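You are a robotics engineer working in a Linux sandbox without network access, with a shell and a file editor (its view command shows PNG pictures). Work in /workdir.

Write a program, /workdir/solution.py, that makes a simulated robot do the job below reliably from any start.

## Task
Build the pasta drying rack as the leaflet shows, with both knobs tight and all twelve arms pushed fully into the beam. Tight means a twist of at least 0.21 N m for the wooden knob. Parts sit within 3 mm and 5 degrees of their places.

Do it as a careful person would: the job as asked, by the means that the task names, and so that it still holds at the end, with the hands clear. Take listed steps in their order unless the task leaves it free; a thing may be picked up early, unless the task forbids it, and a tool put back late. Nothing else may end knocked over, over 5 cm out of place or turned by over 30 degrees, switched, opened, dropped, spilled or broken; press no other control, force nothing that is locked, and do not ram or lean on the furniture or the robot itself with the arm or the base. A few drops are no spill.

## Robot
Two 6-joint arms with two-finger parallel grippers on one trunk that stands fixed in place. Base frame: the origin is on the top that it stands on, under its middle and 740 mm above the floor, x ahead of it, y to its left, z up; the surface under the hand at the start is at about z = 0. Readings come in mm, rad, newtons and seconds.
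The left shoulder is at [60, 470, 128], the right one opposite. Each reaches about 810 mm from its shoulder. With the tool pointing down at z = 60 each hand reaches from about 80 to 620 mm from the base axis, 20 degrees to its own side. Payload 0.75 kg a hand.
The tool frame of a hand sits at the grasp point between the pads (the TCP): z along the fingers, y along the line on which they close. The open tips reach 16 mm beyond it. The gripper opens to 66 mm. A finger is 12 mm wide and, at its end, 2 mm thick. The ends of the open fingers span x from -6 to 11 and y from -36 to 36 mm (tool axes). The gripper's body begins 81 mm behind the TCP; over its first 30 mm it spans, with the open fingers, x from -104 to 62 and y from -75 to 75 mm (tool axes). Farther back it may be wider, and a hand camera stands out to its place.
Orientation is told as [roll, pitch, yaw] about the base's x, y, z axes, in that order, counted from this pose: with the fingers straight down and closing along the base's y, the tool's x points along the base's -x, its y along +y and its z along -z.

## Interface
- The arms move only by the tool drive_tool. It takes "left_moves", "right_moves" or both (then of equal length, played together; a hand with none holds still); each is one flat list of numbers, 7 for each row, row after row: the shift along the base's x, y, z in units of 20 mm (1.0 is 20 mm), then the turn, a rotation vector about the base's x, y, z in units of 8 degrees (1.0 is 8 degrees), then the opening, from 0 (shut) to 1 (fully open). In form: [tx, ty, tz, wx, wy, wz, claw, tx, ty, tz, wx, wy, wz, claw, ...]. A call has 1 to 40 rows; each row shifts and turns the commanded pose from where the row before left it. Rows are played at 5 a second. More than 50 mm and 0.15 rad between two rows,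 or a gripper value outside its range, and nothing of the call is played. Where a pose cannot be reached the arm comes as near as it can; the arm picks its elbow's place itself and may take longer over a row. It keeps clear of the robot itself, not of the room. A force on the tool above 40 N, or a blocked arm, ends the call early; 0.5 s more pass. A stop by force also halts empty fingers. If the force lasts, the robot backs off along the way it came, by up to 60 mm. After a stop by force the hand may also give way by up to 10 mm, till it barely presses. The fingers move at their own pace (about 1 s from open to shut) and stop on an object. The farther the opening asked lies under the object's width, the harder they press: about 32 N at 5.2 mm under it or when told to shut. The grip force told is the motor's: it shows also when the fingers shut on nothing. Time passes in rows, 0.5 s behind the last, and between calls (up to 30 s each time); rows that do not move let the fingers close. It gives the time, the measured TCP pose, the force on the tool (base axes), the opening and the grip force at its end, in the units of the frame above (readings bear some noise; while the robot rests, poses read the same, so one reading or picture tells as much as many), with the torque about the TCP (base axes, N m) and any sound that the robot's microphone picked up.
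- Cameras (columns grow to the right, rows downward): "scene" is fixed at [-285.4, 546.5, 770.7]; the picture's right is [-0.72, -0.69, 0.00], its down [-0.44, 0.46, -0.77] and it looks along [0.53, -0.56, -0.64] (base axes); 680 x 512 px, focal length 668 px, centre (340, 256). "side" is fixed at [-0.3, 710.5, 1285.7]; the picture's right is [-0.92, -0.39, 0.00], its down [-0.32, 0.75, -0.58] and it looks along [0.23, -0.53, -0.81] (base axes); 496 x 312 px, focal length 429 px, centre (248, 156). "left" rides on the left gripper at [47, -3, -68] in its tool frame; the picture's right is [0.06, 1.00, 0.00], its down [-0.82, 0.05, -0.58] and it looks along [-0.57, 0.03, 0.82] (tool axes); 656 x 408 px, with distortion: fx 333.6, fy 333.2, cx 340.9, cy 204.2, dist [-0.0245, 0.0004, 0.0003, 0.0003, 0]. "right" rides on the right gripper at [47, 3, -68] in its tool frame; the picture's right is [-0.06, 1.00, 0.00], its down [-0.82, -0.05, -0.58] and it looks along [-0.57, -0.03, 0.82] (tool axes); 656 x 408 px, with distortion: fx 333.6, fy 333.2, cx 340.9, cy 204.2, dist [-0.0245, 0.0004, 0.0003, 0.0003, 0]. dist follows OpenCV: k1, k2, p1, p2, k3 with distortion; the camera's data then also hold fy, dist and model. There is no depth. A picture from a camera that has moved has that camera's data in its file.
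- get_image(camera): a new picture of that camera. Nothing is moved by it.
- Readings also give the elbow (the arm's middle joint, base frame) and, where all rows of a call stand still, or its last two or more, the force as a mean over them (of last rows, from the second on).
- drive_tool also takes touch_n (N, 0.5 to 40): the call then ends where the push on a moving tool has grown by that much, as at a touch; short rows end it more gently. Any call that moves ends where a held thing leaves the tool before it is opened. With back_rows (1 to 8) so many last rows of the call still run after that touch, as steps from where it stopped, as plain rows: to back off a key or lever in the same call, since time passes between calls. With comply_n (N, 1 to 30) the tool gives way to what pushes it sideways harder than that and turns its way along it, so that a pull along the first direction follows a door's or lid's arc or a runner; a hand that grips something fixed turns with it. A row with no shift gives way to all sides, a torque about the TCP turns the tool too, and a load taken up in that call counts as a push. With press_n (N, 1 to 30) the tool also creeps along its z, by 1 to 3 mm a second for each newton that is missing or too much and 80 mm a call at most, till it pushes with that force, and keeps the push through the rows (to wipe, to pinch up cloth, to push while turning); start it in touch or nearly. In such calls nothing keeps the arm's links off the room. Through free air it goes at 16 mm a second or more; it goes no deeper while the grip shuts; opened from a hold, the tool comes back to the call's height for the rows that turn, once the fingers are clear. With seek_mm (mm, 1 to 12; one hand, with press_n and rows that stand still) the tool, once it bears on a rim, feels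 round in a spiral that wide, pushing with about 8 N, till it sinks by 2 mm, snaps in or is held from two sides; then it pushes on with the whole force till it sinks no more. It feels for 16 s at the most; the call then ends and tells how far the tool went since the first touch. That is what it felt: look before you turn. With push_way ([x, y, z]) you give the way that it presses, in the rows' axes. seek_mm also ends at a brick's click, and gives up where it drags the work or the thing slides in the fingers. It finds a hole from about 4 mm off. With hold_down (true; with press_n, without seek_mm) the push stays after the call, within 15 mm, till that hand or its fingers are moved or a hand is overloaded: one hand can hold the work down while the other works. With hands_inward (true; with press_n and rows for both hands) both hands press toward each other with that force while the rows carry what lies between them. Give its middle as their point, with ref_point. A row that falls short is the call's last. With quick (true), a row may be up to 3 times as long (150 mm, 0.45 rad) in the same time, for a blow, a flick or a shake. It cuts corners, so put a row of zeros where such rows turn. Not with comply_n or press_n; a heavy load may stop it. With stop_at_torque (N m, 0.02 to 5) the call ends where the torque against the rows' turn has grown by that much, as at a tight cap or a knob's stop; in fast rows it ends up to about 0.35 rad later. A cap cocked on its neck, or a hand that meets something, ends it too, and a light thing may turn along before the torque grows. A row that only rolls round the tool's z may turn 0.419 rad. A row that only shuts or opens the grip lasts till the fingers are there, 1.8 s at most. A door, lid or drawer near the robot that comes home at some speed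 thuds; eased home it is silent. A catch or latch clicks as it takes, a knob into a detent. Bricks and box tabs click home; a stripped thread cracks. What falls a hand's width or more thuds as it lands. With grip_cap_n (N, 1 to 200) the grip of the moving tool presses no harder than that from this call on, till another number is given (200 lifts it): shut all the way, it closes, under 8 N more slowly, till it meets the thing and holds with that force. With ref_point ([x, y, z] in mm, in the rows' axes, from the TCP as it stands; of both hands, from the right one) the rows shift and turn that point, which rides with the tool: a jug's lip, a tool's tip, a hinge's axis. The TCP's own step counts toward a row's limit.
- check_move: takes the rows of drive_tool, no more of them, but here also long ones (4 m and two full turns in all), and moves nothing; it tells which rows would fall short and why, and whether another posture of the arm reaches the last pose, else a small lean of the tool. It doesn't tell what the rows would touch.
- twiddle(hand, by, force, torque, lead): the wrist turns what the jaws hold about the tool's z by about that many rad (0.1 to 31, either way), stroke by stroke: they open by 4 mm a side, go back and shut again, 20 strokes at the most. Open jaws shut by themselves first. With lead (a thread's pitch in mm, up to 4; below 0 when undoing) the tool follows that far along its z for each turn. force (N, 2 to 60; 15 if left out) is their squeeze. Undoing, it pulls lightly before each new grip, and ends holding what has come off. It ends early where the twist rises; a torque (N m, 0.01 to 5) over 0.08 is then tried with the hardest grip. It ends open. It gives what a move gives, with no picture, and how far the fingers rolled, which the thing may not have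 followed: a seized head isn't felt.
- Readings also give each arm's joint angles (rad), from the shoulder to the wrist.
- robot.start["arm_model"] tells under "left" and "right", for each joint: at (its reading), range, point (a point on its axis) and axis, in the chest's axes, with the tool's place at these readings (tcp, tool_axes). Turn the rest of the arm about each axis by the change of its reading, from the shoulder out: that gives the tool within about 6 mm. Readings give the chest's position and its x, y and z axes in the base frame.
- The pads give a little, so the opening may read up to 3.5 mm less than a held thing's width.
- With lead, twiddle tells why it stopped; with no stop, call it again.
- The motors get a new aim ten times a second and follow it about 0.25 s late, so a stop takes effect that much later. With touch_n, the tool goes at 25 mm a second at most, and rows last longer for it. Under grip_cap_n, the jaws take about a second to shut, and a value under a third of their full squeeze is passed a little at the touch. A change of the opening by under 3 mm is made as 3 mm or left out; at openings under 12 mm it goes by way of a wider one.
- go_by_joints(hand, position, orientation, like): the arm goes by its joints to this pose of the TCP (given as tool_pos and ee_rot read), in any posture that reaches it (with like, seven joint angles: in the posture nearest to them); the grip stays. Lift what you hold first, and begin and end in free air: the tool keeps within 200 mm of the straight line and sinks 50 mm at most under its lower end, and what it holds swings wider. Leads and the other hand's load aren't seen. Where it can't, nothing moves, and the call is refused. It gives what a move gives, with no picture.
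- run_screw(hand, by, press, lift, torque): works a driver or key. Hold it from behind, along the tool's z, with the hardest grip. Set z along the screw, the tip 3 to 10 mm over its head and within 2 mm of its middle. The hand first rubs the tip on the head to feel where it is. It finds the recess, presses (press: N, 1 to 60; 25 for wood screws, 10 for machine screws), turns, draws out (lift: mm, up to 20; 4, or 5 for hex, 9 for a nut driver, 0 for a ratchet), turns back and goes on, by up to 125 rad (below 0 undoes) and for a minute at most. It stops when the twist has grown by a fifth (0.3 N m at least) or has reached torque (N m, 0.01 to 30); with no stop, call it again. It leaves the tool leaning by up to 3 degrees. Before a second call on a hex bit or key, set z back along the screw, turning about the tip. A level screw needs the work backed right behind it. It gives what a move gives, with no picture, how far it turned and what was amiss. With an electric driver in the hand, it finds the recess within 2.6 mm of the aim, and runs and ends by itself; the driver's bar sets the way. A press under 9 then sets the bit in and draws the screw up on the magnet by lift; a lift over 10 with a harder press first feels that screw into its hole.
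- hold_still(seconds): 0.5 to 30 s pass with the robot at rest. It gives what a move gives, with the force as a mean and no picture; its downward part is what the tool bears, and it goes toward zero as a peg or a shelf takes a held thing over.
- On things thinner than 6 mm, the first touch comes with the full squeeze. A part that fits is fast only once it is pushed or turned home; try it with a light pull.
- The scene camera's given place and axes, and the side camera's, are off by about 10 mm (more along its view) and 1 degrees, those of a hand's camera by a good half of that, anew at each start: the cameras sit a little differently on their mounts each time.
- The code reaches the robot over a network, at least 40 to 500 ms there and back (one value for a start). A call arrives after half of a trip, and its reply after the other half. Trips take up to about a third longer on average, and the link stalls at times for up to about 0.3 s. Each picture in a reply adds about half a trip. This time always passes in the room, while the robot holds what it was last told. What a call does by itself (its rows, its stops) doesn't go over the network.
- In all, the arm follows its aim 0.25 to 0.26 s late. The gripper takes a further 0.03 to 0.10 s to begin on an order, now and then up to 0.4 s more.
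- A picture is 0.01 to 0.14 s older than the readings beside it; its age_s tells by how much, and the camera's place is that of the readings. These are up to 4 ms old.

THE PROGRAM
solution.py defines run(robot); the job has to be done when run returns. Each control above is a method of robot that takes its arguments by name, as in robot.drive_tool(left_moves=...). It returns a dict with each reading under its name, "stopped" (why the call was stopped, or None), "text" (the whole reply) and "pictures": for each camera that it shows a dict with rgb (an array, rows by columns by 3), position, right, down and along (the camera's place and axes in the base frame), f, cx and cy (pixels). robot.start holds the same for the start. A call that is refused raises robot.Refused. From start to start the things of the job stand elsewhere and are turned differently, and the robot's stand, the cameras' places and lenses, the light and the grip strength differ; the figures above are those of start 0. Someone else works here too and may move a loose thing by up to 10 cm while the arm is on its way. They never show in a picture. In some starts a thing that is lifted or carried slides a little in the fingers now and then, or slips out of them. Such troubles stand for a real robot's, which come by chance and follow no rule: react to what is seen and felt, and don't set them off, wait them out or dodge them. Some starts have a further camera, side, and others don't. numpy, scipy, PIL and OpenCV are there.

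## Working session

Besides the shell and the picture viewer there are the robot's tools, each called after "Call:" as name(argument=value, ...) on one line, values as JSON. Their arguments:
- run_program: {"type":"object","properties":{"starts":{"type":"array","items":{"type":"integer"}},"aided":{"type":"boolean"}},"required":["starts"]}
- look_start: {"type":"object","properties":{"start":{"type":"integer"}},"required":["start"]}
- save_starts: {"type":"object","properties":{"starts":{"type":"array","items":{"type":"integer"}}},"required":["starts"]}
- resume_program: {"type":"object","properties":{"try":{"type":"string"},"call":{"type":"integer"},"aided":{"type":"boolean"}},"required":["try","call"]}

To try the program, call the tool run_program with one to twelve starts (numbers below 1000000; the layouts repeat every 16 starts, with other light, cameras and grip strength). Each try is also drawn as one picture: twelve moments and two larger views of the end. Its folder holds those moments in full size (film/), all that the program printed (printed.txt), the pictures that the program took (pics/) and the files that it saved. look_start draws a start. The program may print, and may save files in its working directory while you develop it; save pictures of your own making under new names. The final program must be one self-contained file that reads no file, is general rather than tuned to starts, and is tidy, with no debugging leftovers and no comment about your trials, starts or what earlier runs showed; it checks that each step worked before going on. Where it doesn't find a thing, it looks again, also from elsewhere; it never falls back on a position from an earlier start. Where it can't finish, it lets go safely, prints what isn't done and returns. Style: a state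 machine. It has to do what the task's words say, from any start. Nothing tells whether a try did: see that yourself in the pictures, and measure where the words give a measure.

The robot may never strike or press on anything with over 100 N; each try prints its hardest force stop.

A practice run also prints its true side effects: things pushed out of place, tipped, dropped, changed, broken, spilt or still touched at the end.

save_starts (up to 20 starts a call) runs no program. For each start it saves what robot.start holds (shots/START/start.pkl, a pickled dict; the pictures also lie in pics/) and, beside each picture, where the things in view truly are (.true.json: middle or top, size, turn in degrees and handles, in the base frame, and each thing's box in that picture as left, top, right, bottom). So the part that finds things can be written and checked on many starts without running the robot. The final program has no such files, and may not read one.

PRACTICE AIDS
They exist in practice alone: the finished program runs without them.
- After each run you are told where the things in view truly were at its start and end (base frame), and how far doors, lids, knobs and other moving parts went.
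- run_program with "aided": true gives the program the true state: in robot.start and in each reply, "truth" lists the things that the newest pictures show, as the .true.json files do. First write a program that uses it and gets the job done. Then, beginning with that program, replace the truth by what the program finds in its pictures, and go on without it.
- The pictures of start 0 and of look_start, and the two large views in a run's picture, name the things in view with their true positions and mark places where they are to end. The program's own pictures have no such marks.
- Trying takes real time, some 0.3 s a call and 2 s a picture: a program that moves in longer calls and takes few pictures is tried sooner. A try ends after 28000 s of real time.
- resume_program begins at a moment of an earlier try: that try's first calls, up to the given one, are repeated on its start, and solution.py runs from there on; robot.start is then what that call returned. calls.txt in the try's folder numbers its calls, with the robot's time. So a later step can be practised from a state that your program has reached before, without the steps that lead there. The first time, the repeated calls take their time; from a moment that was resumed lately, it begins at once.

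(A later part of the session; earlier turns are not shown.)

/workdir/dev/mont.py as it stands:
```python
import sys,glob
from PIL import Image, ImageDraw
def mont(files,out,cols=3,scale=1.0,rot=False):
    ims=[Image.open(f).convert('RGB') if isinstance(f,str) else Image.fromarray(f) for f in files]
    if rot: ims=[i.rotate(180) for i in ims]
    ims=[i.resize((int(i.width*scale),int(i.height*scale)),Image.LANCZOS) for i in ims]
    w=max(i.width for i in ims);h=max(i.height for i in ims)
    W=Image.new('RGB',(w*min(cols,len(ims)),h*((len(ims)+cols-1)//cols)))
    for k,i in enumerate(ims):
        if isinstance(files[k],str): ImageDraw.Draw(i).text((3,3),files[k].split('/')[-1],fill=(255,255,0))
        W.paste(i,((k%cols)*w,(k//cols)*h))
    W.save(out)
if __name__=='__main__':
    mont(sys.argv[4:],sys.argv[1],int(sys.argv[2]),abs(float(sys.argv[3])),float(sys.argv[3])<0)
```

Call:
run_program(starts=[14,0,5,1])

```text
start 14: the program ran to its end; ended at 303 s after 155 calls; force stops 1, the hardest at 40 N; side effects: pr post0 is still touched; picture: runs/015_start14/film.png
truly, at the start (base frame, mm): rack base middle [316.0, -107.0, 15.0], turned 100.0 degrees; cross foot middle [282.0, 63.0, 15.0], turned -5.0 degrees; rack post middle [367.0, -6.0, 15.0], turned -91.0 degrees; cross foot middle [331.0, -337.0, 15.0], turned -3.0 degrees; rack post middle [379.0, -258.0, 15.0], turned -90.0 degrees; rack beam middle [301.0, 151.0, 13.0], turned 90.0 degrees; drying arm middle [262.0, 286.0, 19.0], turned -92.0 degrees; drying arm middle [302.0, 284.0, 19.0], turned -92.0 degrees; drying arm middle [342.0, 283.0, 19.0], turned -92.0 degrees; drying arm middle [382.0, 281.0, 19.0], turned -92.0 degrees; drying arm middle [422.0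, 279.0, 19.0], turned -92.0 degrees; drying arm middle [462.0, 278.0, 19.0], turned -92.0 degrees; drying arm middle [253.0, -504.0, 19.0], turned -100.0 degrees; drying arm middle [292.0, -511.0, 19.0], turned -100.0 degrees; drying arm middle [332.0, -518.0, 19.0], turned -100.0 degrees; drying arm middle [371.0, -524.0, 19.0], turned -100.0 degrees
truly, at the end (base frame, mm): rack base middle [314.0, -104.0, 15.0], turned 99.0 degrees; cross foot middle [210.0, -121.0, 15.0], turned -81.0 degrees; rack post middle [245.0, -91.0, 194.0], turned -81.0 degrees; cross foot middle [418.0, -88.0, 15.0], turned -80.0 degrees; rack post middle [270.0, -109.0, 45.0], turned 86.0 degrees; rack beam middle [301.0, 151.0, 13.0], turned 90.0 degrees; drying arm middle [262.0, 286.0, 19.0], turned -92.0 degrees; drying arm middle [302.0, 284.0, 19.0], turned -92.0 degrees; drying arm middle [342.0, 283.0, 19.0], turned -92.0 degrees; drying arm middle [382.0, 281.0, 19.0], turned -92.0 degrees; drying arm middle [422.0, 279.0, 19.0], turned -92.0 degrees; drying arm middle [462.0, 278.0, 19.0], turned -92.0 degrees; drying arm middle [253.0, -504.0, 19.0], turned -100.0 degrees; drying arm middle [292.0, -511.0, 19.0], turned -100.0 degrees; drying arm middle [332.0, -518.0, 19.0], turned -100.0 degrees; drying arm middle [371.0, -524.0, 19.0], turned -100.0 degrees
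~~~~~~~~~~~~~~~~~~~^^
  File "solution.py", line 1749, in insert
    if self.enter(self.entry):
       ~~~~~~~~~~^^^^^^^^^^^^
  File "solution.py", line 1604, in enter
    self.glide(hand, entry.tool(place, tilt), 0.3)
    ~~~~~~~~~~^^^^^^^^^^^^^^^^^^^^^^^^^^^^^^^^^^^^
  File "solution.py", line 1263, in glide
    self.move(hand, path[1:], speed)
    ~~~~~~~~~^^^^^^^^^^^^^^^^^^^^^^^
  File "solution.py", line 1252, in move
    raise Trouble(f'the {hand.name} arm was stopped: {stopped}')
<run_path>.Trouble: the right arm was stopped: stopped in row 9 (right hand): the force on the tool passed its limit at 40 N (the readings are from after the stop); the commanded pose is now the measured one

calls 155 real 294 s, cpu 30 s

start 0: the program ran to its end; ended at 249 s after 149 calls; force stops 0; side effects: pr foot1 is still touched; picture: runs/015_start0/film.png
truly, at the start (base frame, mm): rack base middle [322.0, -143.0, 15.0], turned 87.0 degrees; cross foot middle [303.0, 68.0, 15.0], turned -2.0 degrees; rack post middle [274.0, -33.0, 15.0], turned -79.0 degrees; cross foot middle [272.0, -328.0, 15.0], turned -5.0 degrees; rack post middle [293.0, -223.0, 15.0], turned -88.0 degrees; rack beam middle [328.0, 127.0, 13.0], turned -90.0 degrees; drying arm middle [228.0, 275.0, 19.0], turned -95.0 degrees; drying arm middle [268.0, 272.0, 19.0], turned -95.0 degrees; drying arm middle [307.0, 269.0, 19.0], turned -95.0 degrees; drying arm middle [347.0, 265.0, 19.0], turned -95.0 degrees; drying arm middle [387.0, 262.0, 19.0], turned -95.0 degrees; drying arm middle [427.0, 258.0, 19.0], turned -95.0 degrees; drying arm middle [266.0, -516.0, 19.0], turned -96.0 degrees; drying arm middle [306.0, -520.0, 19.0], turned -96.0 degrees; drying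 arm middle [346.0, -523.0, 19.0], turned -96.0 degrees; drying arm middle [385.0, -527.0, 19.0], turned -96.0 degrees
truly, at the end (base frame, mm): rack base middle [316.0, -147.0, 15.0], turned 84.0 degrees; cross foot middle [303.0, 68.0, 15.0], turned -2.0 degrees; rack post middle [121.0, -71.0, 15.0], turned -18.0 degrees; cross foot middle [210.0, -135.0, 49.0], turned 84.0 degrees; rack post middle [485.0, -441.0, 15.0], turned -148.0 degrees; rack beam middle [328.0, 127.0, 13.0], turned -90.0 degrees; drying arm middle [228.0, 275.0, 19.0], turned -95.0 degrees; drying arm middle [268.0, 272.0, 19.0], turned -95.0 degrees; drying arm middle [307.0, 269.0, 19.0], turned -95.0 degrees; drying arm middle [347.0, 265.0, 19.0], turned -95.0 degrees; drying arm middle [387.0, 262.0, 19.0], turned -95.0 degrees; drying arm middle [427.0, 258.0, 19.0], turned -95.0 degrees; drying arm middle [266.0, -516.0, 19.0], turned -96.0 degrees; drying arm middle [306.0, -520.0, 19.0], turned -96.0 degrees; drying arm middle [346.0, -523.0, 19.0], turned -96.0 degrees; drying arm middle [385.0, -527.0, 19.0], turned -96.0 degrees
Traceback (most recent call last):
  File "solution.py", line 1849, in run
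    main(robot, restore(base64.b85decode(RESUME), robot) if RESUME else None)
    ~~~~^^^^^^^^^^^^^^^^^^^^^^^^^^^^^^^^^^^^^^^^^^^^^^^^^^^^^^^^^^^^^^^^^^^^^
  File "solution.py", line 1856, in main
    (job or Job(robot)).run()
    ~~~~~~~~~~~~~~~~~~~~~~~^^
  File "solution.py", line 1665, in run
    self.state = getattr(self, self.state)()
                 ~~~~~~~~~~~~~~~~~~~~~~~~~^^
  File "solution.py", line 1751, in insert
    raise Trouble(f'the {self.seat.name} does not go in')
<run_path>.Trouble: the foot does not go in

calls 149 real 249 s, cpu 29 s

start 5: the program ran to its end; ended at 224 s after 121 calls; force stops 0; side effects: pr post1 is still touched; picture: runs/015_start5/film.png
truly, at the start (base frame, mm): rack base middle [253.0, -182.0, 15.0], turned 87.0 degrees; cross foot middle [137.0, -57.0, 15.0], turned -178.0 degrees; rack post middle [366.0, -66.0, 15.0], turned -95.0 degrees; cross foot middle [296.0, -375.0, 15.0], turned 173.0 degrees; rack post middle [315.0, -305.0, 15.0], turned -85.0 degrees; rack beam middle [371.0, 89.0, 13.0], turned -96.0 degrees; drying arm middle [287.0, 218.0, 19.0], turned -91.0 degrees; drying arm middle [327.0, 218.0, 19.0], turned -91.0 degrees; drying arm middle [367.0, 217.0, 19.0], turned -91.0 degrees; drying arm middle [407.0, 216.0, 19.0], turned -91.0 degrees; drying arm middle [447.0, 215.0, 19.0], turned -91.0 degrees; drying arm middle [487.0, 214.0, 19.0], turned -91.0 degrees; drying arm middle [274.0, -533.0, 19.0], turned -91.0 degrees; drying arm middle [314.0, -534.0, 19.0], turned -91.0 degrees; drying arm middle [354.0, -535.0, 19.0], turned -91.0 degrees; drying arm middle [394.0, -536.0, 19.0], turned -91.0 degrees
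truly, at the end (base frame, mm): rack base middle [253.0, -181.0, 15.0], turned 85.0 degrees; cross foot middle [148.0, -173.0, 15.0], turned -95.0 degrees; rack post middle [366.0, -66.0, 15.0], turned -95.0 degrees; cross foot middle [358.0, -189.0, 15.0], turned -95.0 degrees; rack post middle [143.0, -167.0, 144.0], turned -74.0 degrees; rack beam middle [371.0, 89.0, 13.0], turned -96.0 degrees; drying arm middle [287.0, 218.0, 19.0], turned -91.0 degrees; drying arm middle [327.0, 218.0, 19.0], turned -91.0 degrees; drying arm middle [367.0, 217.0, 19.0], turned -91.0 degrees; drying arm middle [407.0, 216.0, 19.0], turned -91.0 degrees; drying arm middle [447.0, 215.0, 19.0], turned -91.0 degrees; drying arm middle [487.0, 214.0, 19.0], turned -91.0 degrees; drying arm middle [274.0, -533.0, 19.0], turned -91.0 degrees; drying arm middle [314.0, -534.0, 19.0], turned -91.0 degrees; drying arm middle [354.0, -535.0, 19.0], turned -91.0 degrees; drying arm middle [394.0, -536.0, 19.0], turned -91.0 degrees
5decode(RESUME), robot) if RESUME else None)
    ~~~~^^^^^^^^^^^^^^^^^^^^^^^^^^^^^^^^^^^^^^^^^^^^^^^^^^^^^^^^^^^^^^^^^^^^^
  File "solution.py", line 1856, in main
    (job or Job(robot)).run()
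    ~~~~~~~~~~~~~~~~~~~~~~~^^
  File "solution.py", line 1665, in run
    self.state = getattr(self, self.state)()
                 ~~~~~~~~~~~~~~~~~~~~~~~~~^^
  File "solution.py", line 1726, in choose
    self.plan = min((self.planner.direct(part, part.world, seat) for part in self.loose(seat.kind)), key=lambda plan: plan.cost)
                ~~~^^^^^^^^^^^^^^^^^^^^^^^^^^^^^^^^^^^^^^^^^^^^^^^^^^^^^^^^^^^^^^^^^^^^^^^^^^^^^^^^^^^^^^^^^^^^^^^^^^^^^^^^^^^^^
ValueError: min() iterable argument is empty

calls 121 real 212 s, cpu 28 s

start 1: the program ran to its end; ended at 200 s after 109 calls; force stops 0; side effects: none; picture: runs/015_start1/film.png
truly, at the start (base frame, mm): rack base middle [335.0, -86.0, 15.0], turned -89.0 degrees; cross foot middle [145.0, -4.0, 15.0], turned -90.0 degrees; rack post middle [326.0, 20.0, 15.0], turned -101.0 degrees; cross foot middle [326.0, -317.0, 15.0], turned -8.0 degrees; rack post middle [301.0, -182.0, 15.0], turned -85.0 degrees; rack beam middle [371.0, 123.0, 13.0], turned -92.0 degrees; drying arm middle [221.0, 281.0, 19.0], turned -93.0 degrees; drying arm middle [260.0, 279.0, 19.0], turned -93.0 degrees; drying arm middle [300.0, 277.0, 19.0], turned -93.0 degrees; drying arm middle [340.0, 275.0, 19.0], turned -93.0 degrees; drying arm middle [380.0, 274.0, 19.0], turned -93.0 degrees; drying arm middle [420.0, 272.0, 19.0], turned -93.0 degrees; drying arm middle [228.0, -506.0, 19.0], turned -95.0 degrees; drying arm middle [268.0, -510.0, 19.0], turned -95.0 degrees; drying arm middle [307.0, -514.0, 19.0], turned -95.0 degrees; drying arm middle [347.0, -517.0, 19.0], turned -95.0 degrees
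truly, at the end (base frame, mm): rack base middle [331.0, -84.0, 15.0], turned -89.0 degrees; cross foot middle [226.0, -86.0, 15.0], turned -90.0 degrees; rack post middle [97.0, 186.0, 15.0], turned -11.0 degrees; cross foot middle [436.0, -83.0, 15.0], turned -89.0 degrees; rack post middle [125.0, -260.0, 15.0], turned -143.0 degrees; rack beam middle [371.0, 123.0, 13.0], turned -92.0 degrees; drying arm middle [221.0, 281.0, 19.0], turned -93.0 degrees; drying arm middle [260.0, 279.0, 19.0], turned -93.0 degrees; drying arm middle [300.0, 277.0, 19.0], turned -93.0 degrees; drying arm middle [340.0, 275.0, 19.0], turned -93.0 degrees; drying arm middle [380.0, 274.0, 19.0], turned -93.0 degrees; drying arm middle [420.0, 272.0, 19.0], turned -93.0 degrees; drying arm middle [228.0, -506.0, 19.0], turned -95.0 degrees; drying arm middle [268.0, -510.0, 19.0], turned -95.0 degrees; drying arm middle [307.0, -514.0, 19.0], turned -95.0 degrees; drying arm middle [347.0, -517.0, 19.0], turned -95.0 degrees
aceback (most recent call last):
  File "solution.py", line 1849, in run
    main(robot, restore(base64.b85decode(RESUME), robot) if RESUME else None)
    ~~~~^^^^^^^^^^^^^^^^^^^^^^^^^^^^^^^^^^^^^^^^^^^^^^^^^^^^^^^^^^^^^^^^^^^^^
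  File "solution.py", line 1856, in main
    (job or Job(robot)).run()
    ~~~~~~~~~~~~~~~~~~~~~~~^^
  File "solution.py", line 1665, in run
    self.state = getattr(self, self.state)()
                 ~~~~~~~~~~~~~~~~~~~~~~~~~^^
  File "solution.py", line 1739, in fetch
    self.take(self.plan)
    ~~~~~~~~~^^^^^^^^^^^
  File "solution.py", line 1555, in take
    raise Trouble(f'the {part.kind} is not where it was')
<run_path>.Trouble: the post is not where it was

calls 109 real 180 s, cpu 25 s
```

```bash
cd /workdir && for s in 14 0; do echo "== $s"; grep -E "STATE|FOUND \[|ENTER|SHORT|RELEASED|CHECK|bear|stopped" runs/015_start$s/notes.txt | cut -c1-150; done
```

```text
== 14
0 STATE survey None
22 FOUND [1, 1, 2, 2, 11, 2] 747.0495019011646 -616.0
22 STATE choose None
22 STATE set_aside foot
38 STATE choose foot
38 STATE fetch foot
45 STATE insert foot
50   bear (-4, 5, 6) (-5, 12, 0) (0, 0, 0) [-3.2 4.9 4.4 | -5.2 11.9 -0.2]
51   bear (-4, -1.5, 6) (-5, 12, 0) (0, 0, 0) [-4.7 -0.1 4.5 | -5.0 11.6 -0.2]
52   bear (-4, -1.5, -2.5) (0, 12, 0) (0, 0, 0) [-4.2 -0.8 -3.3 | -0.0 11.9 -0.3]
53   bear (2.5, -1, -2.5) (0, 12, 0) (0.2, 0, 0) [1.1 0.0 -3.4 | -0.1 11.9 -0.0]
54   bear (3, -1, -2.5) (-1, 0, 0) (0.2, 0, -0.5) [3.3 0.1 -4.6 | -1.1 0.1 0.2]
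55 ENTER foot [0.9 1.3 -4.8 | -0.9 0.3 -0.3]
55 STATE fasten foot
58 RELEASED [0.3 -3.7 -10.8 | -1.9 0.2 -0.2]
61 STATE check foot
63 CHECK foot [-0.0 -3.4 4.0 | -2.3 1.3 -0.3]
63 STATE choose foot
63 STATE fetch foot
72 STATE insert foot
78   bear (-4, 5, 6) (-5, 12, 0) (0, 0, 0) [-3.5 4.4 5.1 | -5.2 12.3 -0.2]
79   bear (-4, -1.5, 6) (-5, 12, 0) (0, 0, 0) [-3.0 -0.9 5.0 | -4.7 12.5 0.1]
80   bear (-4, -1.5, -2.5) (0, 12, 0) (0, 0, 0) [-4.1 -2.2 -3.1 | -0.1 12.3 0.0]
81   bear (2.5, -1, -2.5) (0, 12, 0) (0.2, 0, 0) [-1.6 -1.8 -3.1 | -0.1 12.4 -0.3]
82   bear (3, -1, -2.5) (-1, 0, 0) (0.2, 0, -0.5) [1.3 -1.1 -3.2 | -0.8 0.3 -0.0]
83   bear (1.5, 0, -3) (0, 0, 2) (0, 0, -1) [0.8 -0.5 -2.8 | -0.3 -0.1 1.0]
84   bear (1, 0, -3) (0, 0, -2) (0, 0, -1) [1.7 1.6 -2.5 | 0.3 0.8 -1.1]
85   bear (0.5, 0, -5) (0, 0, 0) (0, 0, -3) [1.5 1.3 -2.5 | 0.2 0.0 -0.4]
86 ENTER foot [-0.3 -1.2 -2.8 | 0.3 0.1 0.6]
86 STATE fasten foot
89 RELEASED [0.1 1.6 -8.7 | 2.5 -0.3 0.1]
92 STATE check foot
94 CHECK foot [-0.5 1.2 3.8 | 1.6 -0.4 0.3]
94 STATE choose foot
94 STATE fetch post
103 STATE insert post
109   bear (-4, -4, -2.5) (-12, 12, 0) (0, 0, 0) [-4.3 -3.8 -2.3 | -12.1 11.7 0.4]
110   bear (2.5, 2.5, -2.5) (-12, 12, 0) (0.15, 0.15, 0) [3.3 3.5 -2.0 | -11.8 11.6 0.1]
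111   bear (3, 3, -3) (0, 0, 0) (0.15, 0.15, -0.5) [2.3 2.5 -4.9 | -0.2 -0.1 0.3]
112 ENTER post [2.0 2.9 -5.1 | -0.1 -0.1 0.3]
112 STATE fasten post
113   bear (np.float64(1.9675396518046069), np.float64(2.949387666292004), -22.0) (0, 0, 0) (0, 0, 0) [4.2 11.4 -4.8 | 2.2 -0.2 -0.6]
114   bear (np.float64(1.9675396518046069), np.float64(2.949387666292004), -22.0) (0, 0, 0) (0, 0, -12) [3.2 -14.7 -32.1 | -5.2 -4.2 3.9]
115   bear [  3.24 -14.71 -32.06] (0, 0, 0) (0, 0, -2) [1.6 -13.7 -32.4 | -0.4 -0.9 1.5]
115 SHORT -10.364337824446388
117 STATE check post
119 CHECK post [-0.4 -18.2 -16.0 | -0.9 -0.1 1.1]
119 STATE choose post
119 STATE fetch post
127 STATE insert post
134   bear (-4, -4, -2.5) (-12, 12, 0) (0, 0, 0) [-4.7 -7.7 -0.5 | -13.4 12.0 -0.0]
135   bear (2.5, 2.5, -2.5) (-12, 12, 0) (0.15, 0.15, 0) [7.4 -7.2 -3.4 | -14.6 11.4 0.8]
136   bear (3, 3, -3) (0, 0, 0) (0.15, 0.15, -0.5) [6.9 -1.7 -1.6 | -0.8 -0.1 0.8]
137   bear (1.5, 1.5, -4) (0, 0, 3) (0, 0, -1) [3.7 -2.3 -2.0 | -1.1 -0.1 3.3]
138   bear (1, 1, -4) (0, 0, -3) (0, 0, -1) [1.2 -3.1 -2.6 | -0.1 0.2 -2.1]
139   bear (0, 0, -6) (0, 0, 0) (0, 0, -2) [2.2 -3.0 -2.4 | -1.4 -0.3 -0.2]
140 ENTER post [-0.8 -3.3 4.4 | -1.8 0.1 0.2]
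141   bear (np.float64(-0.7856393225331851), np.float64(-3.329025233310402), 20) (0, 0, 0) (0, 0, 0) [3.6 -3.5 12.0 | 0.1 -1.0 0.0]
146   bear (-4, -4, -2.5) (-12, 12, 0) (0, 0, 0) [-5.1 -3.6 2.5 | -11.7 12.9 0.1]
147   bear (2.5, 2.5, -2.5) (-12, 12, 0) (0.15, 0.15, 0) [-0.2 1.0 0.9 | -13.0 12.5 -0.3]
148   bear (3, 3, -3) (0, 0, 0) (0.15, 0.15, -0.5) [1.0 5.0 1.5 | -0.0 0.3 -0.4]
149   bear (1.5, 1.5, -4) (0, 0, 3) (0, 0, -1) [-0.9 4.2 1.6 | 0.0 0.4 2.1]
150   bear (1, 1, -4) (0, 0, -3) (0, 0, -1) [-3.1 2.6 1.6 | 0.2 0.6 -3.1]
151   bear (0, 0, -6) (0, 0, 0) (0, 0, -2) [-2.9 2.5 1.2 | -0.5 0.4 -0.8]
152 ENTER post [4.9 3.4 18.4 | -0.4 -2.9 -0.9]
153   bear (np.float64(4.861585838176973), np.float64(3.363647863491496), 20) (0, 0, 0) (0, 0, 0) [4.3 2.7 24.3 | -1.0 0.1 -0.2]
155 drive_tool {'right_moves': 11} t302.7 p[248.0, -104.9, 151.3] F[-0.6, 7.5, -6.9] M[0.02, -0.31, -0.07] gap29.2 stops so far: 1, the hardest at 40 
    raise Trouble(f'the {hand.name} arm was stopped: {stopped}')
<run_path>.Trouble: the right arm was stopped: stopped in row 9 (right hand): the force on the tool passed its limit at 40 N (the readings are from af
== 0
0 STATE survey None
22 FOUND [1, 1, 2, 2, 9, 2] 699.3555969380993 -628.0
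22 STATE choose None
22 STATE set_aside foot
41 STATE choose foot
41 STATE set_aside foot
56 STATE choose foot
56 STATE fetch foot
64 STATE insert foot
69   bear (-4, 5, 6) (-5, 12, 0) (0, 0, 0) [-2.6 6.1 5.0 | -5.1 12.1 -0.1]
70   bear (-4, -1.5, 6) (-5, 12, 0) (0, 0, 0) [-2.7 -0.5 6.6 | -4.8 12.1 0.0]
71   bear (-4, -1.5, -2.5) (0, 12, 0) (0, 0, 0) [-3.6 -1.2 -1.6 | -0.2 12.0 0.1]
72   bear (2.5, -1, -2.5) (0, 12, 0) (0.2, 0, 0) [0.8 -0.4 -1.7 | -0.0 12.1 0.2]
73   bear (3, -1, -2.5) (-1, 0, 0) (0.2, 0, -0.5) [3.0 -0.3 -2.6 | -1.0 -0.2 0.1]
74   bear (1.5, 0, -3) (0, 0, 2) (0, 0, -1) [2.0 -0.3 -2.2 | -0.2 0.0 0.8]
75   bear (1, 0, -3) (0, 0, -2) (0, 0, -1) [1.3 -0.8 -1.9 | -0.0 -0.1 -1.4]
76   bear (0.5, 0, -5) (0, 0, 0) (0, 0, -3) [0.4 -0.5 -2.3 | 0.1 -0.1 -0.8]
77 ENTER foot [-0.4 -0.6 -2.1 | 0.2 0.6 0.3]
78   bear (np.float64(-0.4060516713630854), np.float64(-0.5715151877489187), 20) (0, 0, 0) (0, 0, 0) [-0.4 -0.7 20.9 | -0.1 -0.3 -0.1]
83   bear (-4, 5, 6) (-5, 12, 0) (0, 0, 0) [-3.4 7.2 7.3 | -4.9 12.1 0.2]
84   bear (-4, -1.5, 6) (-5, 12, 0) (0, 0, 0) [-5.2 0.5 7.5 | -5.0 12.0 0.2]
85   bear (-4, -1.5, -2.5) (0, 12, 0) (0, 0, 0) [-4.2 -0.2 -2.0 | -0.1 12.1 -0.1]
86   bear (2.5, -1, -2.5) (0, 12, 0) (0.2, 0, 0) [0.2 0.3 -3.5 | 0.1 12.3 0.2]
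87   bear (3, -1, -2.5) (-1, 0, 0) (0.2, 0, -0.5) [4.0 -0.5 -2.8 | -1.0 0.3 -0.2]
88   bear (1.5, 0, -3) (0, 0, 2) (0, 0, -1) [3.6 -0.6 -2.3 | 0.0 0.0 0.6]
89   bear (1, 0, -3) (0, 0, -2) (0, 0, -1) [1.5 0.2 -1.9 | 0.1 0.1 -1.5]
90   bear (0.5, 0, -5) (0, 0, 0) (0, 0, -3) [0.7 0.2 -2.2 | 0.1 -0.0 -0.6]
91 ENTER foot [-0.4 -0.8 -2.1 | 0.1 0.6 0.5]
92   bear (np.float64(-0.36245445256824144), np.float64(-0.7524485955224319), 20) (0, 0, 0) (0, 0, 0) [-1.3 -1.9 18.9 | -0.3 -0.1 -0.0]
96   bear (-4, 5, 6) (-5, 12, 0) (0, 0, 0) [-3.8 4.5 5.2 | -4.7 12.1 -0.3]
97   bear (-4, -1.5, 6) (-5, 12, 0) (0, 0, 0) [-3.8 -0.5 4.3 | -4.7 11.9 -0.4]
98   bear (-4, -1.5, -2.5) (0, 12, 0) (0, 0, 0) [-3.7 -1.2 -3.7 | 0.1 12.1 -0.3]
99   bear (2.5, -1, -2.5) (0, 12, 0) (0.2, 0, 0) [2.7 -0.3 -1.8 | 0.2 11.9 -0.3]
100   bear (3, -1, -2.5) (-1, 0, 0) (0.2, 0, -0.5) [3.3 -0.6 -2.8 | -0.8 -0.0 -0.2]
101   bear (1.5, 0, -3) (0, 0, 2) (0, 0, -1) [2.5 -0.4 -2.3 | -0.2 -0.0 0.5]
102   bear (1, 0, -3) (0, 0, -2) (0, 0, -1) [2.9 -0.7 -2.3 | 0.0 0.0 -0.6]
103   bear (0.5, 0, -5) (0, 0, 0) (0, 0, -3) [2.7 -0.8 -2.3 | 0.1 -0.0 -0.2]
104 ENTER foot [-0.5 0.6 -1.8 | 0.2 -0.6 0.2]
105   bear (np.float64(-0.4823326091265662), np.float64(0.5692923057804431), 20) (0, 0, 0) (0, 0, 0) [0.4 2.0 19.6 | 0.3 0.2 0.0]
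110   bear (-4, 5, 6) (-5, 12, 0) (0, 0, 0) [-4.5 6.1 5.8 | -5.1 12.2 -0.0]
111   bear (-4, -1.5, 6) (-5, 12, 0) (0, 0, 0) [-4.0 0.7 4.5 | -4.9 12.1 -0.1]
112   bear (-4, -1.5, -2.5) (0, 12, 0) (0, 0, 0) [-4.0 -0.2 -4.0 | 0.0 12.0 -0.1]
113   bear (2.5, -1, -2.5) (0, 12, 0) (0.2, 0, 0) [1.4 -0.1 -1.9 | -0.0 12.1 -0.2]
114   bear (3, -1, -2.5) (-1, 0, 0) (0.2, 0, -0.5) [2.8 -0.1 -2.6 | -0.9 -0.0 -0.0]
115   bear (1.5, 0, -3) (0, 0, 2) (0, 0, -1) [1.8 0.2 -2.3 | -0.2 0.0 0.6]
116   bear (1, 0, -3) (0, 0, -2) (0, 0, -1) [2.7 -0.4 -2.1 | 0.3 -0.0 -0.7]
117   bear (0.5, 0, -5) (0, 0, 0) (0, 0, -3) [1.5 -1.2 -2.2 | -0.0 0.2 -0.2]
118 ENTER foot [-0.6 0.5 -1.9 | 0.1 -0.4 0.1]
119   bear (np.float64(-0.5722101256035625), np.float64(0.5161238091461605), 20) (0, 0, 0) (0, 0, 0) [-0.2 1.0 19.8 | 0.3 0.2 0.0]
125   bear (-4, 5, 6) (-5, 12, 0) (0, 0, 0) [-1.4 4.6 6.9 | -4.9 11.9 -0.5]
126   bear (-4, -1.5, 6) (-5, 12, 0) (0, 0, 0) [-2.2 -0.4 7.5 | -4.5 11.9 -0.2]
127   bear (-4, -1.5, -2.5) (0, 12, 0) (0, 0, 0) [-3.2 -0.6 -1.9 | -0.1 11.8 -0.1]
128   bear (2.5, -1, -2.5) (0, 12, 0) (0.2, 0, 0) [0.1 -0.2 -1.8 | 0.2 12.0 0.0]
129   bear (3, -1, -2.5) (-1, 0, 0) (0.2, 0, -0.5) [3.0 -0.3 -2.4 | -1.0 -0.1 -0.1]
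130   bear (1.5, 0, -3) (0, 0, 2) (0, 0, -1) [2.3 -0.3 -2.5 | -0.1 0.1 0.7]
131   bear (1, 0, -3) (0, 0, -2) (0, 0, -1) [1.7 -1.5 -2.1 | 0.0 -0.2 -1.5]
132   bear (0.5, 0, -5) (0, 0, 0) (0, 0, -3) [0.8 -0.9 -2.4 | 0.2 0.1 -0.8]
133 ENTER foot [-0.5 -0.9 -2.0 | 0.3 0.7 0.4]
134   bear (np.float64(-0.5268744188524428), np.float64(-0.947207949787173), 20) (0, 0, 0) (0, 0, 0) [-1.0 -1.4 19.4 | -0.1 0.1 -0.0]
139   bear (-4, 5, 6) (-5, 12, 0) (0, 0, 0) [-6.0 5.3 6.6 | -4.9 12.1 0.1]
140   bear (-4, -1.5, 6) (-5, 12, 0) (0, 0, 0) [-6.0 0.6 6.7 | -4.7 11.9 -0.3]
141   bear (-4, -1.5, -2.5) (0, 12, 0) (0, 0, 0) [-5.2 -0.3 -1.5 | -0.0 12.0 0.2]
142   bear (2.5, -1, -2.5) (0, 12, 0) (0.2, 0, 0) [-1.1 0.2 -3.3 | 0.0 11.9 0.0]
143   bear (3, -1, -2.5) (-1, 0, 0) (0.2, 0, -0.5) [2.1 -0.7 -1.7 | -0.9 0.0 -0.2]
144   bear (1.5, 0, -3) (0, 0, 2) (0, 0, -1) [1.4 -0.2 -2.2 | 0.0 0.1 0.7]
145   bear (1, 0, -3) (0, 0, -2) (0, 0, -1) [-0.3 -0.0 -2.0 | 0.1 -0.2 -1.6]
146   bear (0.5, 0, -5) (0, 0, 0) (0, 0, -3) [-1.0 0.2 -2.2 | 0.2 0.1 -0.7]
147 ENTER foot [-0.5 -0.9 -2.1 | 0.2 0.6 0.6]
148   bear (np.float64(-0.48085264893129803), np.float64(-0.8522537112017917), 20) (0, 0, 0) (0, 0, 0) [-1.3 -0.8 19.3 | -0.3 -0.0 -0.0]
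```

View /workdir/runs/015_start14/film.png

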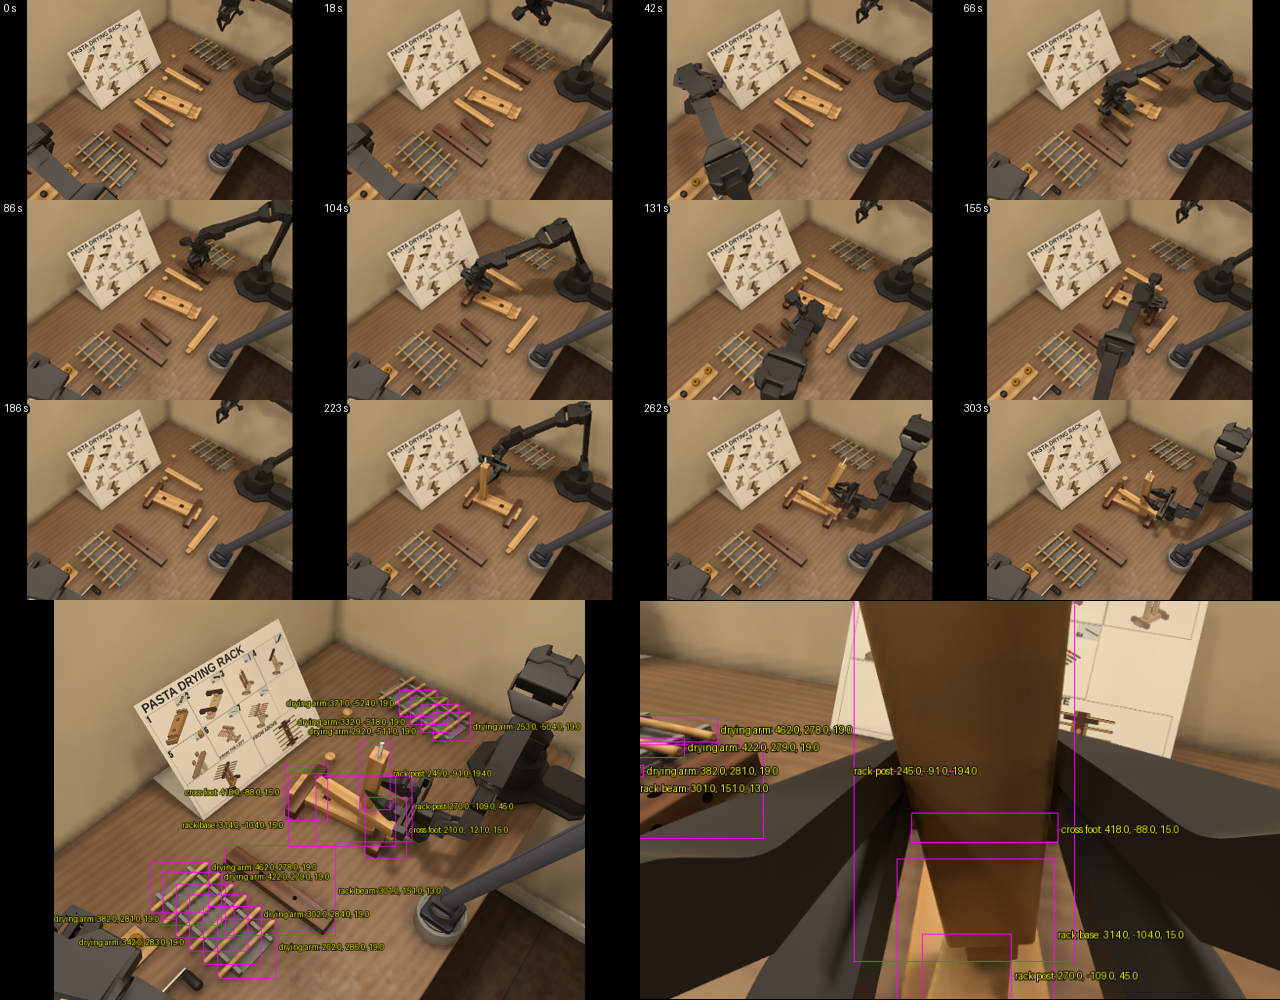

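```bash
cd /workdir && for s in 5 1; do echo "== $s"; grep -E "STATE|FOUND \[|ENTER|SHORT|RELEASED|CHECK|bear|stopped" runs/015_start$s/notes.txt | sed 's/np.float64//g' | cut -c1-120; done; echo; awk '$1>=94 && $1<=119' runs/015_start14/notes.txt | grep -v bear | cut -c1-170; ls runs/015_start14/v01*
```

```text
== 5
0 STATE survey None
22 FOUND [1, 1, 1, 2, 10, 2] 752.875041239543 -676.0
22 STATE choose None
22 STATE fetch foot
30 STATE insert foot
37   bear (-4, 5, 6) (-5, 12, 0) (0, 0, 0) [-4.0 3.4 3.2 | -5.6 12.2 0.2]
38   bear (-4, -1.5, 6) (-5, 12, 0) (0, 0, 0) [-4.1 -1.9 4.9 | -5.2 12.0 0.2]
39   bear (-4, -1.5, -2.5) (0, 12, 0) (0, 0, 0) [-3.0 -2.6 -4.0 | -0.3 11.8 0.2]
40   bear (2.5, -1, -2.5) (0, 12, 0) (0.2, 0, 0) [0.5 -1.4 -5.2 | -0.3 12.1 -0.0]
41   bear (3, -1, -2.5) (-1, 0, 0) (0.2, 0, -0.5) [3.4 -1.1 -0.4 | -0.8 -0.1 0.2]
42   bear (1.5, 0, -3) (0, 0, 2) (0, 0, -1) [3.0 0.0 -0.4 | -0.0 -0.3 1.6]
43   bear (1, 0, -3) (0, 0, -2) (0, 0, -1) [2.7 0.7 -1.2 | 0.2 -0.6 -1.7]
44   bear (0.5, 0, -5) (0, 0, 0) (0, 0, -3) [1.6 0.3 -3.9 | 0.2 -0.1 -0.7]
45 ENTER foot [-0.4 -0.9 -4.0 | -0.7 0.7 0.5]
45 STATE fasten foot
48 RELEASED [0.7 -2.0 -13.4 | -0.3 0.2 -0.1]
51 STATE check foot
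53 CHECK foot [0.5 -1.4 1.6 | 0.0 0.4 -0.1]
53 STATE choose foot
53 STATE fetch foot
61 STATE insert foot
67   bear (-4, 5, 6) (-5, 12, 0) (0, 0, 0) [-5.1 4.8 6.7 | -5.2 12.1 -0.2]
68   bear (-4, -1.5, 6) (-5, 12, 0) (0, 0, 0) [-5.7 -0.6 7.5 | -4.9 11.9 -0.0]
69   bear (-4, -1.5, -2.5) (0, 12, 0) (0, 0, 0) [-5.0 -1.5 -1.1 | -0.4 11.7 -0.0]
70   bear (2.5, -1, -2.5) (0, 12, 0) (0.2, 0, 0) [-0.2 -1.1 -2.8 | -0.2 11.9 0.1]
71   bear (3, -1, -2.5) (-1, 0, 0) (0.2, 0, -0.5) [1.6 -0.6 -3.5 | -1.1 -0.1 -0.0]
72   bear (1.5, 0, -3) (0, 0, 2) (0, 0, -1) [0.6 -0.6 -3.2 | -0.1 -0.1 0.6]
73   bear (1, 0, -3) (0, 0, -2) (0, 0, -1) [1.0 -0.9 -3.1 | -0.2 -0.2 -0.8]
74   bear (0.5, 0, -5) (0, 0, 0) (0, 0, -3) [0.6 -0.5 -3.2 | 0.1 -0.1 -0.6]
75 ENTER foot [0.1 -1.0 -2.5 | 0.5 -0.3 -0.4]
76   bear ((0.06865338619959489), (-0.9968949707754743), 20) (0, 0, 0) (0, 0, 0) [-0.3 -1.6 19.2 | -0.2 0.0 -0.0]
81   bear (-4, 5, 6) (-5, 12, 0) (0, 0, 0) [-3.6 4.7 5.8 | -5.3 12.1 -0.2]
82   bear (-4, -1.5, 6) (-5, 12, 0) (0, 0, 0) [-4.2 -0.3 6.1 | -5.2 12.2 -0.0]
83   bear (-4, -1.5, -2.5) (0, 12, 0) (0, 0, 0) [-3.3 -1.6 -1.6 | -0.3 12.1 0.2]
84   bear (2.5, -1, -2.5) (0, 12, 0) (0.2, 0, 0) [0.1 -0.3 -2.8 | -0.2 12.0 0.3]
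85   bear (3, -1, -2.5) (-1, 0, 0) (0.2, 0, -0.5) [1.7 -0.5 -3.4 | -1.2 0.1 0.1]
86   bear (1.5, 0, -3) (0, 0, 2) (0, 0, -1) [1.0 -0.6 -3.5 | -0.3 0.1 0.8]
87   bear (1, 0, -3) (0, 0, -2) (0, 0, -1) [1.4 -0.8 -3.5 | -0.1 -0.0 -0.7]
88   bear (0.5, 0, -5) (0, 0, 0) (0, 0, -3) [-0.1 -1.5 -6.2 | -0.4 -0.0 -0.2]
89 ENTER foot [-0.4 -1.4 -6.0 | 0.4 -0.5 -0.1]
89 STATE fasten foot
92 RELEASED [0.7 -1.8 -12.7 | 0.5 -0.8 -0.1]
95 STATE check foot
97 CHECK foot [0.4 -1.3 1.7 | 0.6 0.1 0.1]
97 STATE choose foot
97 STATE fetch post
105 STATE insert post
111   bear (-4, -4, -2.5) (-12, 12, 0) (0, 0, 0) [-4.4 -4.0 -3.8 | -12.2 11.8 0.1]
112   bear (2.5, 2.5, -2.5) (-12, 12, 0) (0.15, 0.15, 0) [2.6 2.5 -3.5 | -12.3 12.0 0.0]
113   bear (3, 3, -3) (0, 0, 0) (0.15, 0.15, -0.5) [5.2 1.6 -6.3 | -0.4 -0.4 -0.0]
114 ENTER post [6.1 2.5 -5.5 | -0.4 -0.5 -0.5]
114 STATE fasten post
115   bear ((6.0738953034656324), (2.524547007692942), -22.0) (0, 0, 0) (0, 0, 0) [1.7 8.9 -6.2 | 2.1 -0.8 1.7]
116   bear ((6.0738953034656324), (2.524547007692942), -22.0) (0, 0, 0) (0, 0, -12) [7.8 -16.3 -33.9 | -4.8 3.0 -3.6]
117   bear [  7.85 -16.35 -33.91] (0, 0, 0) (0, 0, -2) [8.6 -18.1 -34.6 | -0.9 0.4 -0.8]
117 SHORT -12.617144511992578
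119 STATE check post
121 CHECK post [9.8 -22.1 -17.4 | -1.0 0.1 -0.9]
121 STATE choose post
== 1
0 STATE survey None
22 FOUND [1, 1, 2, 2, 12, 2] 701.3789568252743 -620.0
22 STATE choose None
22 STATE set_aside foot
37 STATE choose foot
37 STATE set_aside foot
52 STATE choose foot
52 STATE fetch foot
60 STATE insert foot
65   bear (-4, 5, 6) (-5, 12, 0) (0, 0, 0) [-3.4 4.9 5.6 | -5.1 12.0 -0.2]
66   bear (-4, -1.5, 6) (-5, 12, 0) (0, 0, 0) [-3.7 -0.3 4.8 | -4.9 11.7 -0.4]
67   bear (-4, -1.5, -2.5) (0, 12, 0) (0, 0, 0) [-3.5 -1.1 -4.2 | -0.1 12.0 -0.2]
68   bear (2.5, -1, -2.5) (0, 12, 0) (0.2, 0, 0) [2.0 -0.1 -2.6 | -0.2 12.1 -0.2]
69   bear (3, -1, -2.5) (-1, 0, 0) (0.2, 0, -0.5) [4.3 -0.6 -4.7 | -1.1 -0.2 -0.1]
70 ENTER foot [0.8 0.4 -4.6 | -0.9 0.1 -0.2]
70 STATE fasten foot
73 RELEASED [0.1 -4.1 -9.8 | -2.0 -0.3 0.1]
76 STATE check foot
78 CHECK foot [0.1 -3.7 4.8 | -2.1 -0.2 0.0]
78 STATE choose foot
78 STATE fetch foot
86 STATE insert foot
91   bear (-4, 5, 6) (-5, 12, 0) (0, 0, 0) [-3.7 5.2 4.9 | -5.0 11.9 -0.4]
92   bear (-4, -1.5, 6) (-5, 12, 0) (0, 0, 0) [-5.2 0.1 5.7 | -4.9 11.9 -0.5]
93   bear (-4, -1.5, -2.5) (0, 12, 0) (0, 0, 0) [-3.1 -0.6 -3.5 | -0.1 11.8 -0.3]
94   bear (2.5, -1, -2.5) (0, 12, 0) (0.2, 0, 0) [0.7 -0.6 -2.3 | 0.1 12.0 -0.4]
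95   bear (3, -1, -2.5) (-1, 0, 0) (0.2, 0, -0.5) [2.2 0.5 -3.8 | -0.8 -0.2 -0.4]
96   bear (1.5, 0, -3) (0, 0, 2) (0, 0, -1) [1.2 0.5 -4.4 | -0.1 -0.3 0.5]
97   bear (1, 0, -3) (0, 0, -2) (0, 0, -1) [1.8 -0.3 -4.2 | 0.3 -0.2 -0.7]
98   bear (0.5, 0, -5) (0, 0, 0) (0, 0, -3) [1.2 -0.3 -4.4 | 0.2 -0.1 -0.3]
99 ENTER foot [0.1 0.4 -4.3 | -0.1 -0.4 -0.3]
99 STATE fasten foot
102 RELEASED [0.4 3.0 -7.8 | 2.2 -0.6 -0.3]
105 STATE check foot
107 CHECK foot [0.2 2.8 7.8 | 2.6 -0.6 -0.2]
107 STATE choose foot
107 STATE fetch post

94 picture left
94   follow left post 13 n113 s0.99 ok  [-0.1 -0.4 0.1 | -0.4 0.1 0.2] chi 14
94   follow left foot 14 n78 s0.99 ok  [-0.4 0.2 -1.8 | -0.1 0.6 0.1] chi 1
94   follow left post 12 n67 s0.98 ok  [-0.2 -0.3 -0.4 | -0.3 0.2 0.0] chi 12
94   follow left base 10 n150 s1.00 ok  [0.4 -0.1 0.9 | 0.6 -0.1 -0.1] chi 22
94 CHECK foot [-0.5 1.2 3.8 | 1.6 -0.4 0.3]
94 STATE choose foot
94 STATE fetch post
95 drive_tool {'left_moves': 21} t186.0 p[309.6, 534.8, 311.3] F[6.9, 0.9, 5.7] M[0.1, -0.02, 0.04] gap66.0 
96 drive_tool {'right_moves': 24} t191.5 p[395.2, -258.7, 89.7] F[-9.9, -5.6, -0.1] M[-0.04, -0.28, -0.02] gap65.6 
97 picture right
97   follow right base 10 n71 s0.98 ok  [0.1 -1.7 0.1 | 0.2 0.0 0.1] chi 10
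97   follow right foot 14 n66 s0.91 ok  [-0.5 0.5 -2.1 | 1.6 1.1 -0.1] chi 13
97   follow right post 13 n98 s0.97 ok  [-0.2 0.5 0.6 | -0.1 -0.0 -0.1] chi 4
98 drive_tool {'right_moves': 5} t193.8 p[379.9, -260.6, 52.9] F[1.6, 0.9, 3.5] M[-0.23, 0.24, 0.11] gap47.6 
98   settle right [1.0 0.7 0.3 | 0.2 0.1 -0.1]
99 picture right
99   follow right foot 14 n55 s0.88 ok  [-0.0 0.2 -0.7 | 0.4 0.4 -0.3] chi 11
99   follow right post 13 n93 s0.97 ok  [-0.1 0.3 0.2 | 0.0 0.0 -0.1] chi 1
100 drive_tool {'right_moves': 5} t196.0 p[371.8, -260.2, 26.0] F[1.7, 0.2, 3.8] M[-0.23, 0.26, 0.1] gap47.6 
100   settle right [-1.4 0.5 -1.1 | 0.1 -0.0 -0.1]
101 drive_tool {'right_moves': 1} t196.9 p[370.6, -259.4, 25.1] F[6.9, 2.1, 0.9] M[-0.18, 0.23, 0.1] gap47.6 
101   settle right [-0.0 -0.3 0.1 | 0.1 -0.1 -0.2]
102 drive_tool {'right_moves': 1} t198.2 p[370.5, -259.4, 25.0] F[2.5, 1.6, -0.3] M[-0.11, 0.15, 0.09] gap29.2 
103 drive_tool {'right_moves': 6} t200.0 p[369.6, -258.8, 83.7] F[2.2, 1.0, -9.9] M[0.23, -0.21, -0.07] gap29.2 
103 STATE insert post
104 drive_tool {'right_moves': 34} t207.6 p[363.7, -107.4, 188.1] F[11.5, 5.3, -5.1] M[0.02, 0.04, 0.36] gap29.2 
105 picture right
105   follow right post 13 n71 s0.97 ok WIDER [-4.7 -0.0 -0.5 | -0.1 -0.1 -0.2] chi 1
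105   follow right base 10 n81 s0.96 ok  [0.5 -1.4 -0.5 | -0.3 -0.2 0.2] chi 5
106 drive_tool {'right_moves': 10} t210.9 p[379.2, -81.0, 165.6] F[-8.6, -5.0, -1.9] M[0.08, -0.1, -0.33] gap29.2 
107 picture right
107   follow right post 13 n71 s0.96 ok  [-0.1 0.0 -0.0 | 0.1 -0.1 -0.0] chi 1
107   follow right base 10 n68 s1.00 ok  [0.6 -0.1 -0.3 | -0.0 -0.3 -0.1] chi 5
107   settle right [1.8 -0.1 2.2 | 0.1 -0.4 -0.0]
108 drive_tool {'right_moves': 4} t213.1 p[379.8, -80.9, 167.4] F[2.5, 1.8, -8.1] M[0.09, -0.12, -0.24] gap29.2 
108   settle right [0.7 0.1 0.4 | 0.2 -0.1 -0.1]
109 drive_tool {'right_moves': 8} t215.4 p[379.5, -80.9, 156.8] F[0.8, -0.2, 3.2] M[-0.1, 0.1, 0.29] gap29.2 
110 drive_tool {'right_moves': 5} t217.0 p[385.6, -73.0, 157.2] F[-8.1, -6.7, -1.5] M[0.05, 0.13, 0.25] gap29.2 
111 drive_tool {'right_moves': 25} t222.7 p[364.0, -103.3, 155.1] F[10.8, 5.7, -6.3] M[-0.08, -0.02, 0.12] gap29.2 
112 picture right
112   follow right post 13 n65 s0.98 ok  [-0.3 0.0 -0.1 | 0.0 0.1 -0.0] chi 2
112   follow right base 10 n101 s0.97 ok  [0.4 -0.5 -0.1 | -0.3 -0.1 0.0] chi 3
112 ENTER post [2.0 2.9 -5.1 | -0.1 -0.1 0.3]
112 STATE fasten post
113 drive_tool {'right_moves': 7} t225.4 p[365.2, -99.3, 154.8] F[-0.6, -0.9, 17.3] M[-0.08, 0.18, 0.07] gap29.2 
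114 drive_tool {'right_moves': 11} t228.3 p[357.9, -111.1, 128.3] F[0.0, -0.3, 27.3] M[0.55, 0.11, 0.17] gap29.6 
115 drive_tool {'right_moves': 7} t230.4 p[364.8, -119.3, 128.2] F[-3.2, 0.5, 7.8] M[-0.04, -0.18, -0.2] gap29.2 
115 SHORT -10.364337824446388
116 drive_tool {'right_moves': 1} t231.4 p[365.1, -122.4, 122.8] F[-0.4, -0.2, 3.2] M[0.25, 0.12, 0.22] gap44.5 
117 drive_tool {'right_moves': 5} t233.1 p[371.7, -159.2, 136.8] F[9.3, 4.7, -6.0] M[-0.05, -0.08, -0.31] gap44.5 
117 STATE check post
118 drive_tool {'right_moves': 1} t234.4 p[371.4, -160.4, 137.6] F[6.4, 3.9, -5.8] M[-0.05, -0.12, -0.28] gap66.0 
119 picture right
119   follow right foot 15 n180 s0.92 NO  [3.6 -0.2 -3.8 | -0.7 -2.9 0.6] chi 43
119   follow right post 13 n68 s0.28 NO  [-0.1 -5.0 -1.5 | 0.3 1.1 -0.6] chi 4
119   follow right base 10 n135 s0.44 NO  [0.5 -0.4 -0.4 | -0.1 0.1 -0.1] chi 2
119 CHECK post [-0.4 -18.2 -16.0 | -0.9 -0.1 1.1]
119 STATE choose post
119 STATE fetch post
runs/015_start14/v0105_right.jpg
runs/015_start14/v0107_right.jpg
runs/015_start14/v0112_right.jpg
runs/015_start14/v0119_right.jpg
runs/015_start14/v0121_right.jpg
runs/015_start14/v0123_right.jpg
runs/015_start14/v0129_right.jpg
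runs/015_start14/v0131_right.jpg
runs/015_start14/v0140_right.jpg
runs/015_start14/v0142_right.jpg
runs/015_start14/v0144_right.jpg
runs/015_start14/v0152_right.jpg
runs/015_start14/v0154_right.jpg
```

```bash
cd /workdir && python3 dev/mont.py tmp/a.png 2 0.75 runs/015_start14/v0099_right.jpg runs/015_start14/v0105_right.jpg runs/015_start14/v0107_right.jpg runs/015_start14/v0112_right.jpg; ls runs/015_start5/v01*
```

```text
runs/015_start5/v0101_right.jpg
runs/015_start5/v0107_right.jpg
runs/015_start5/v0109_right.jpg
runs/015_start5/v0114_right.jpg
runs/015_start5/v0121_right.jpg
```

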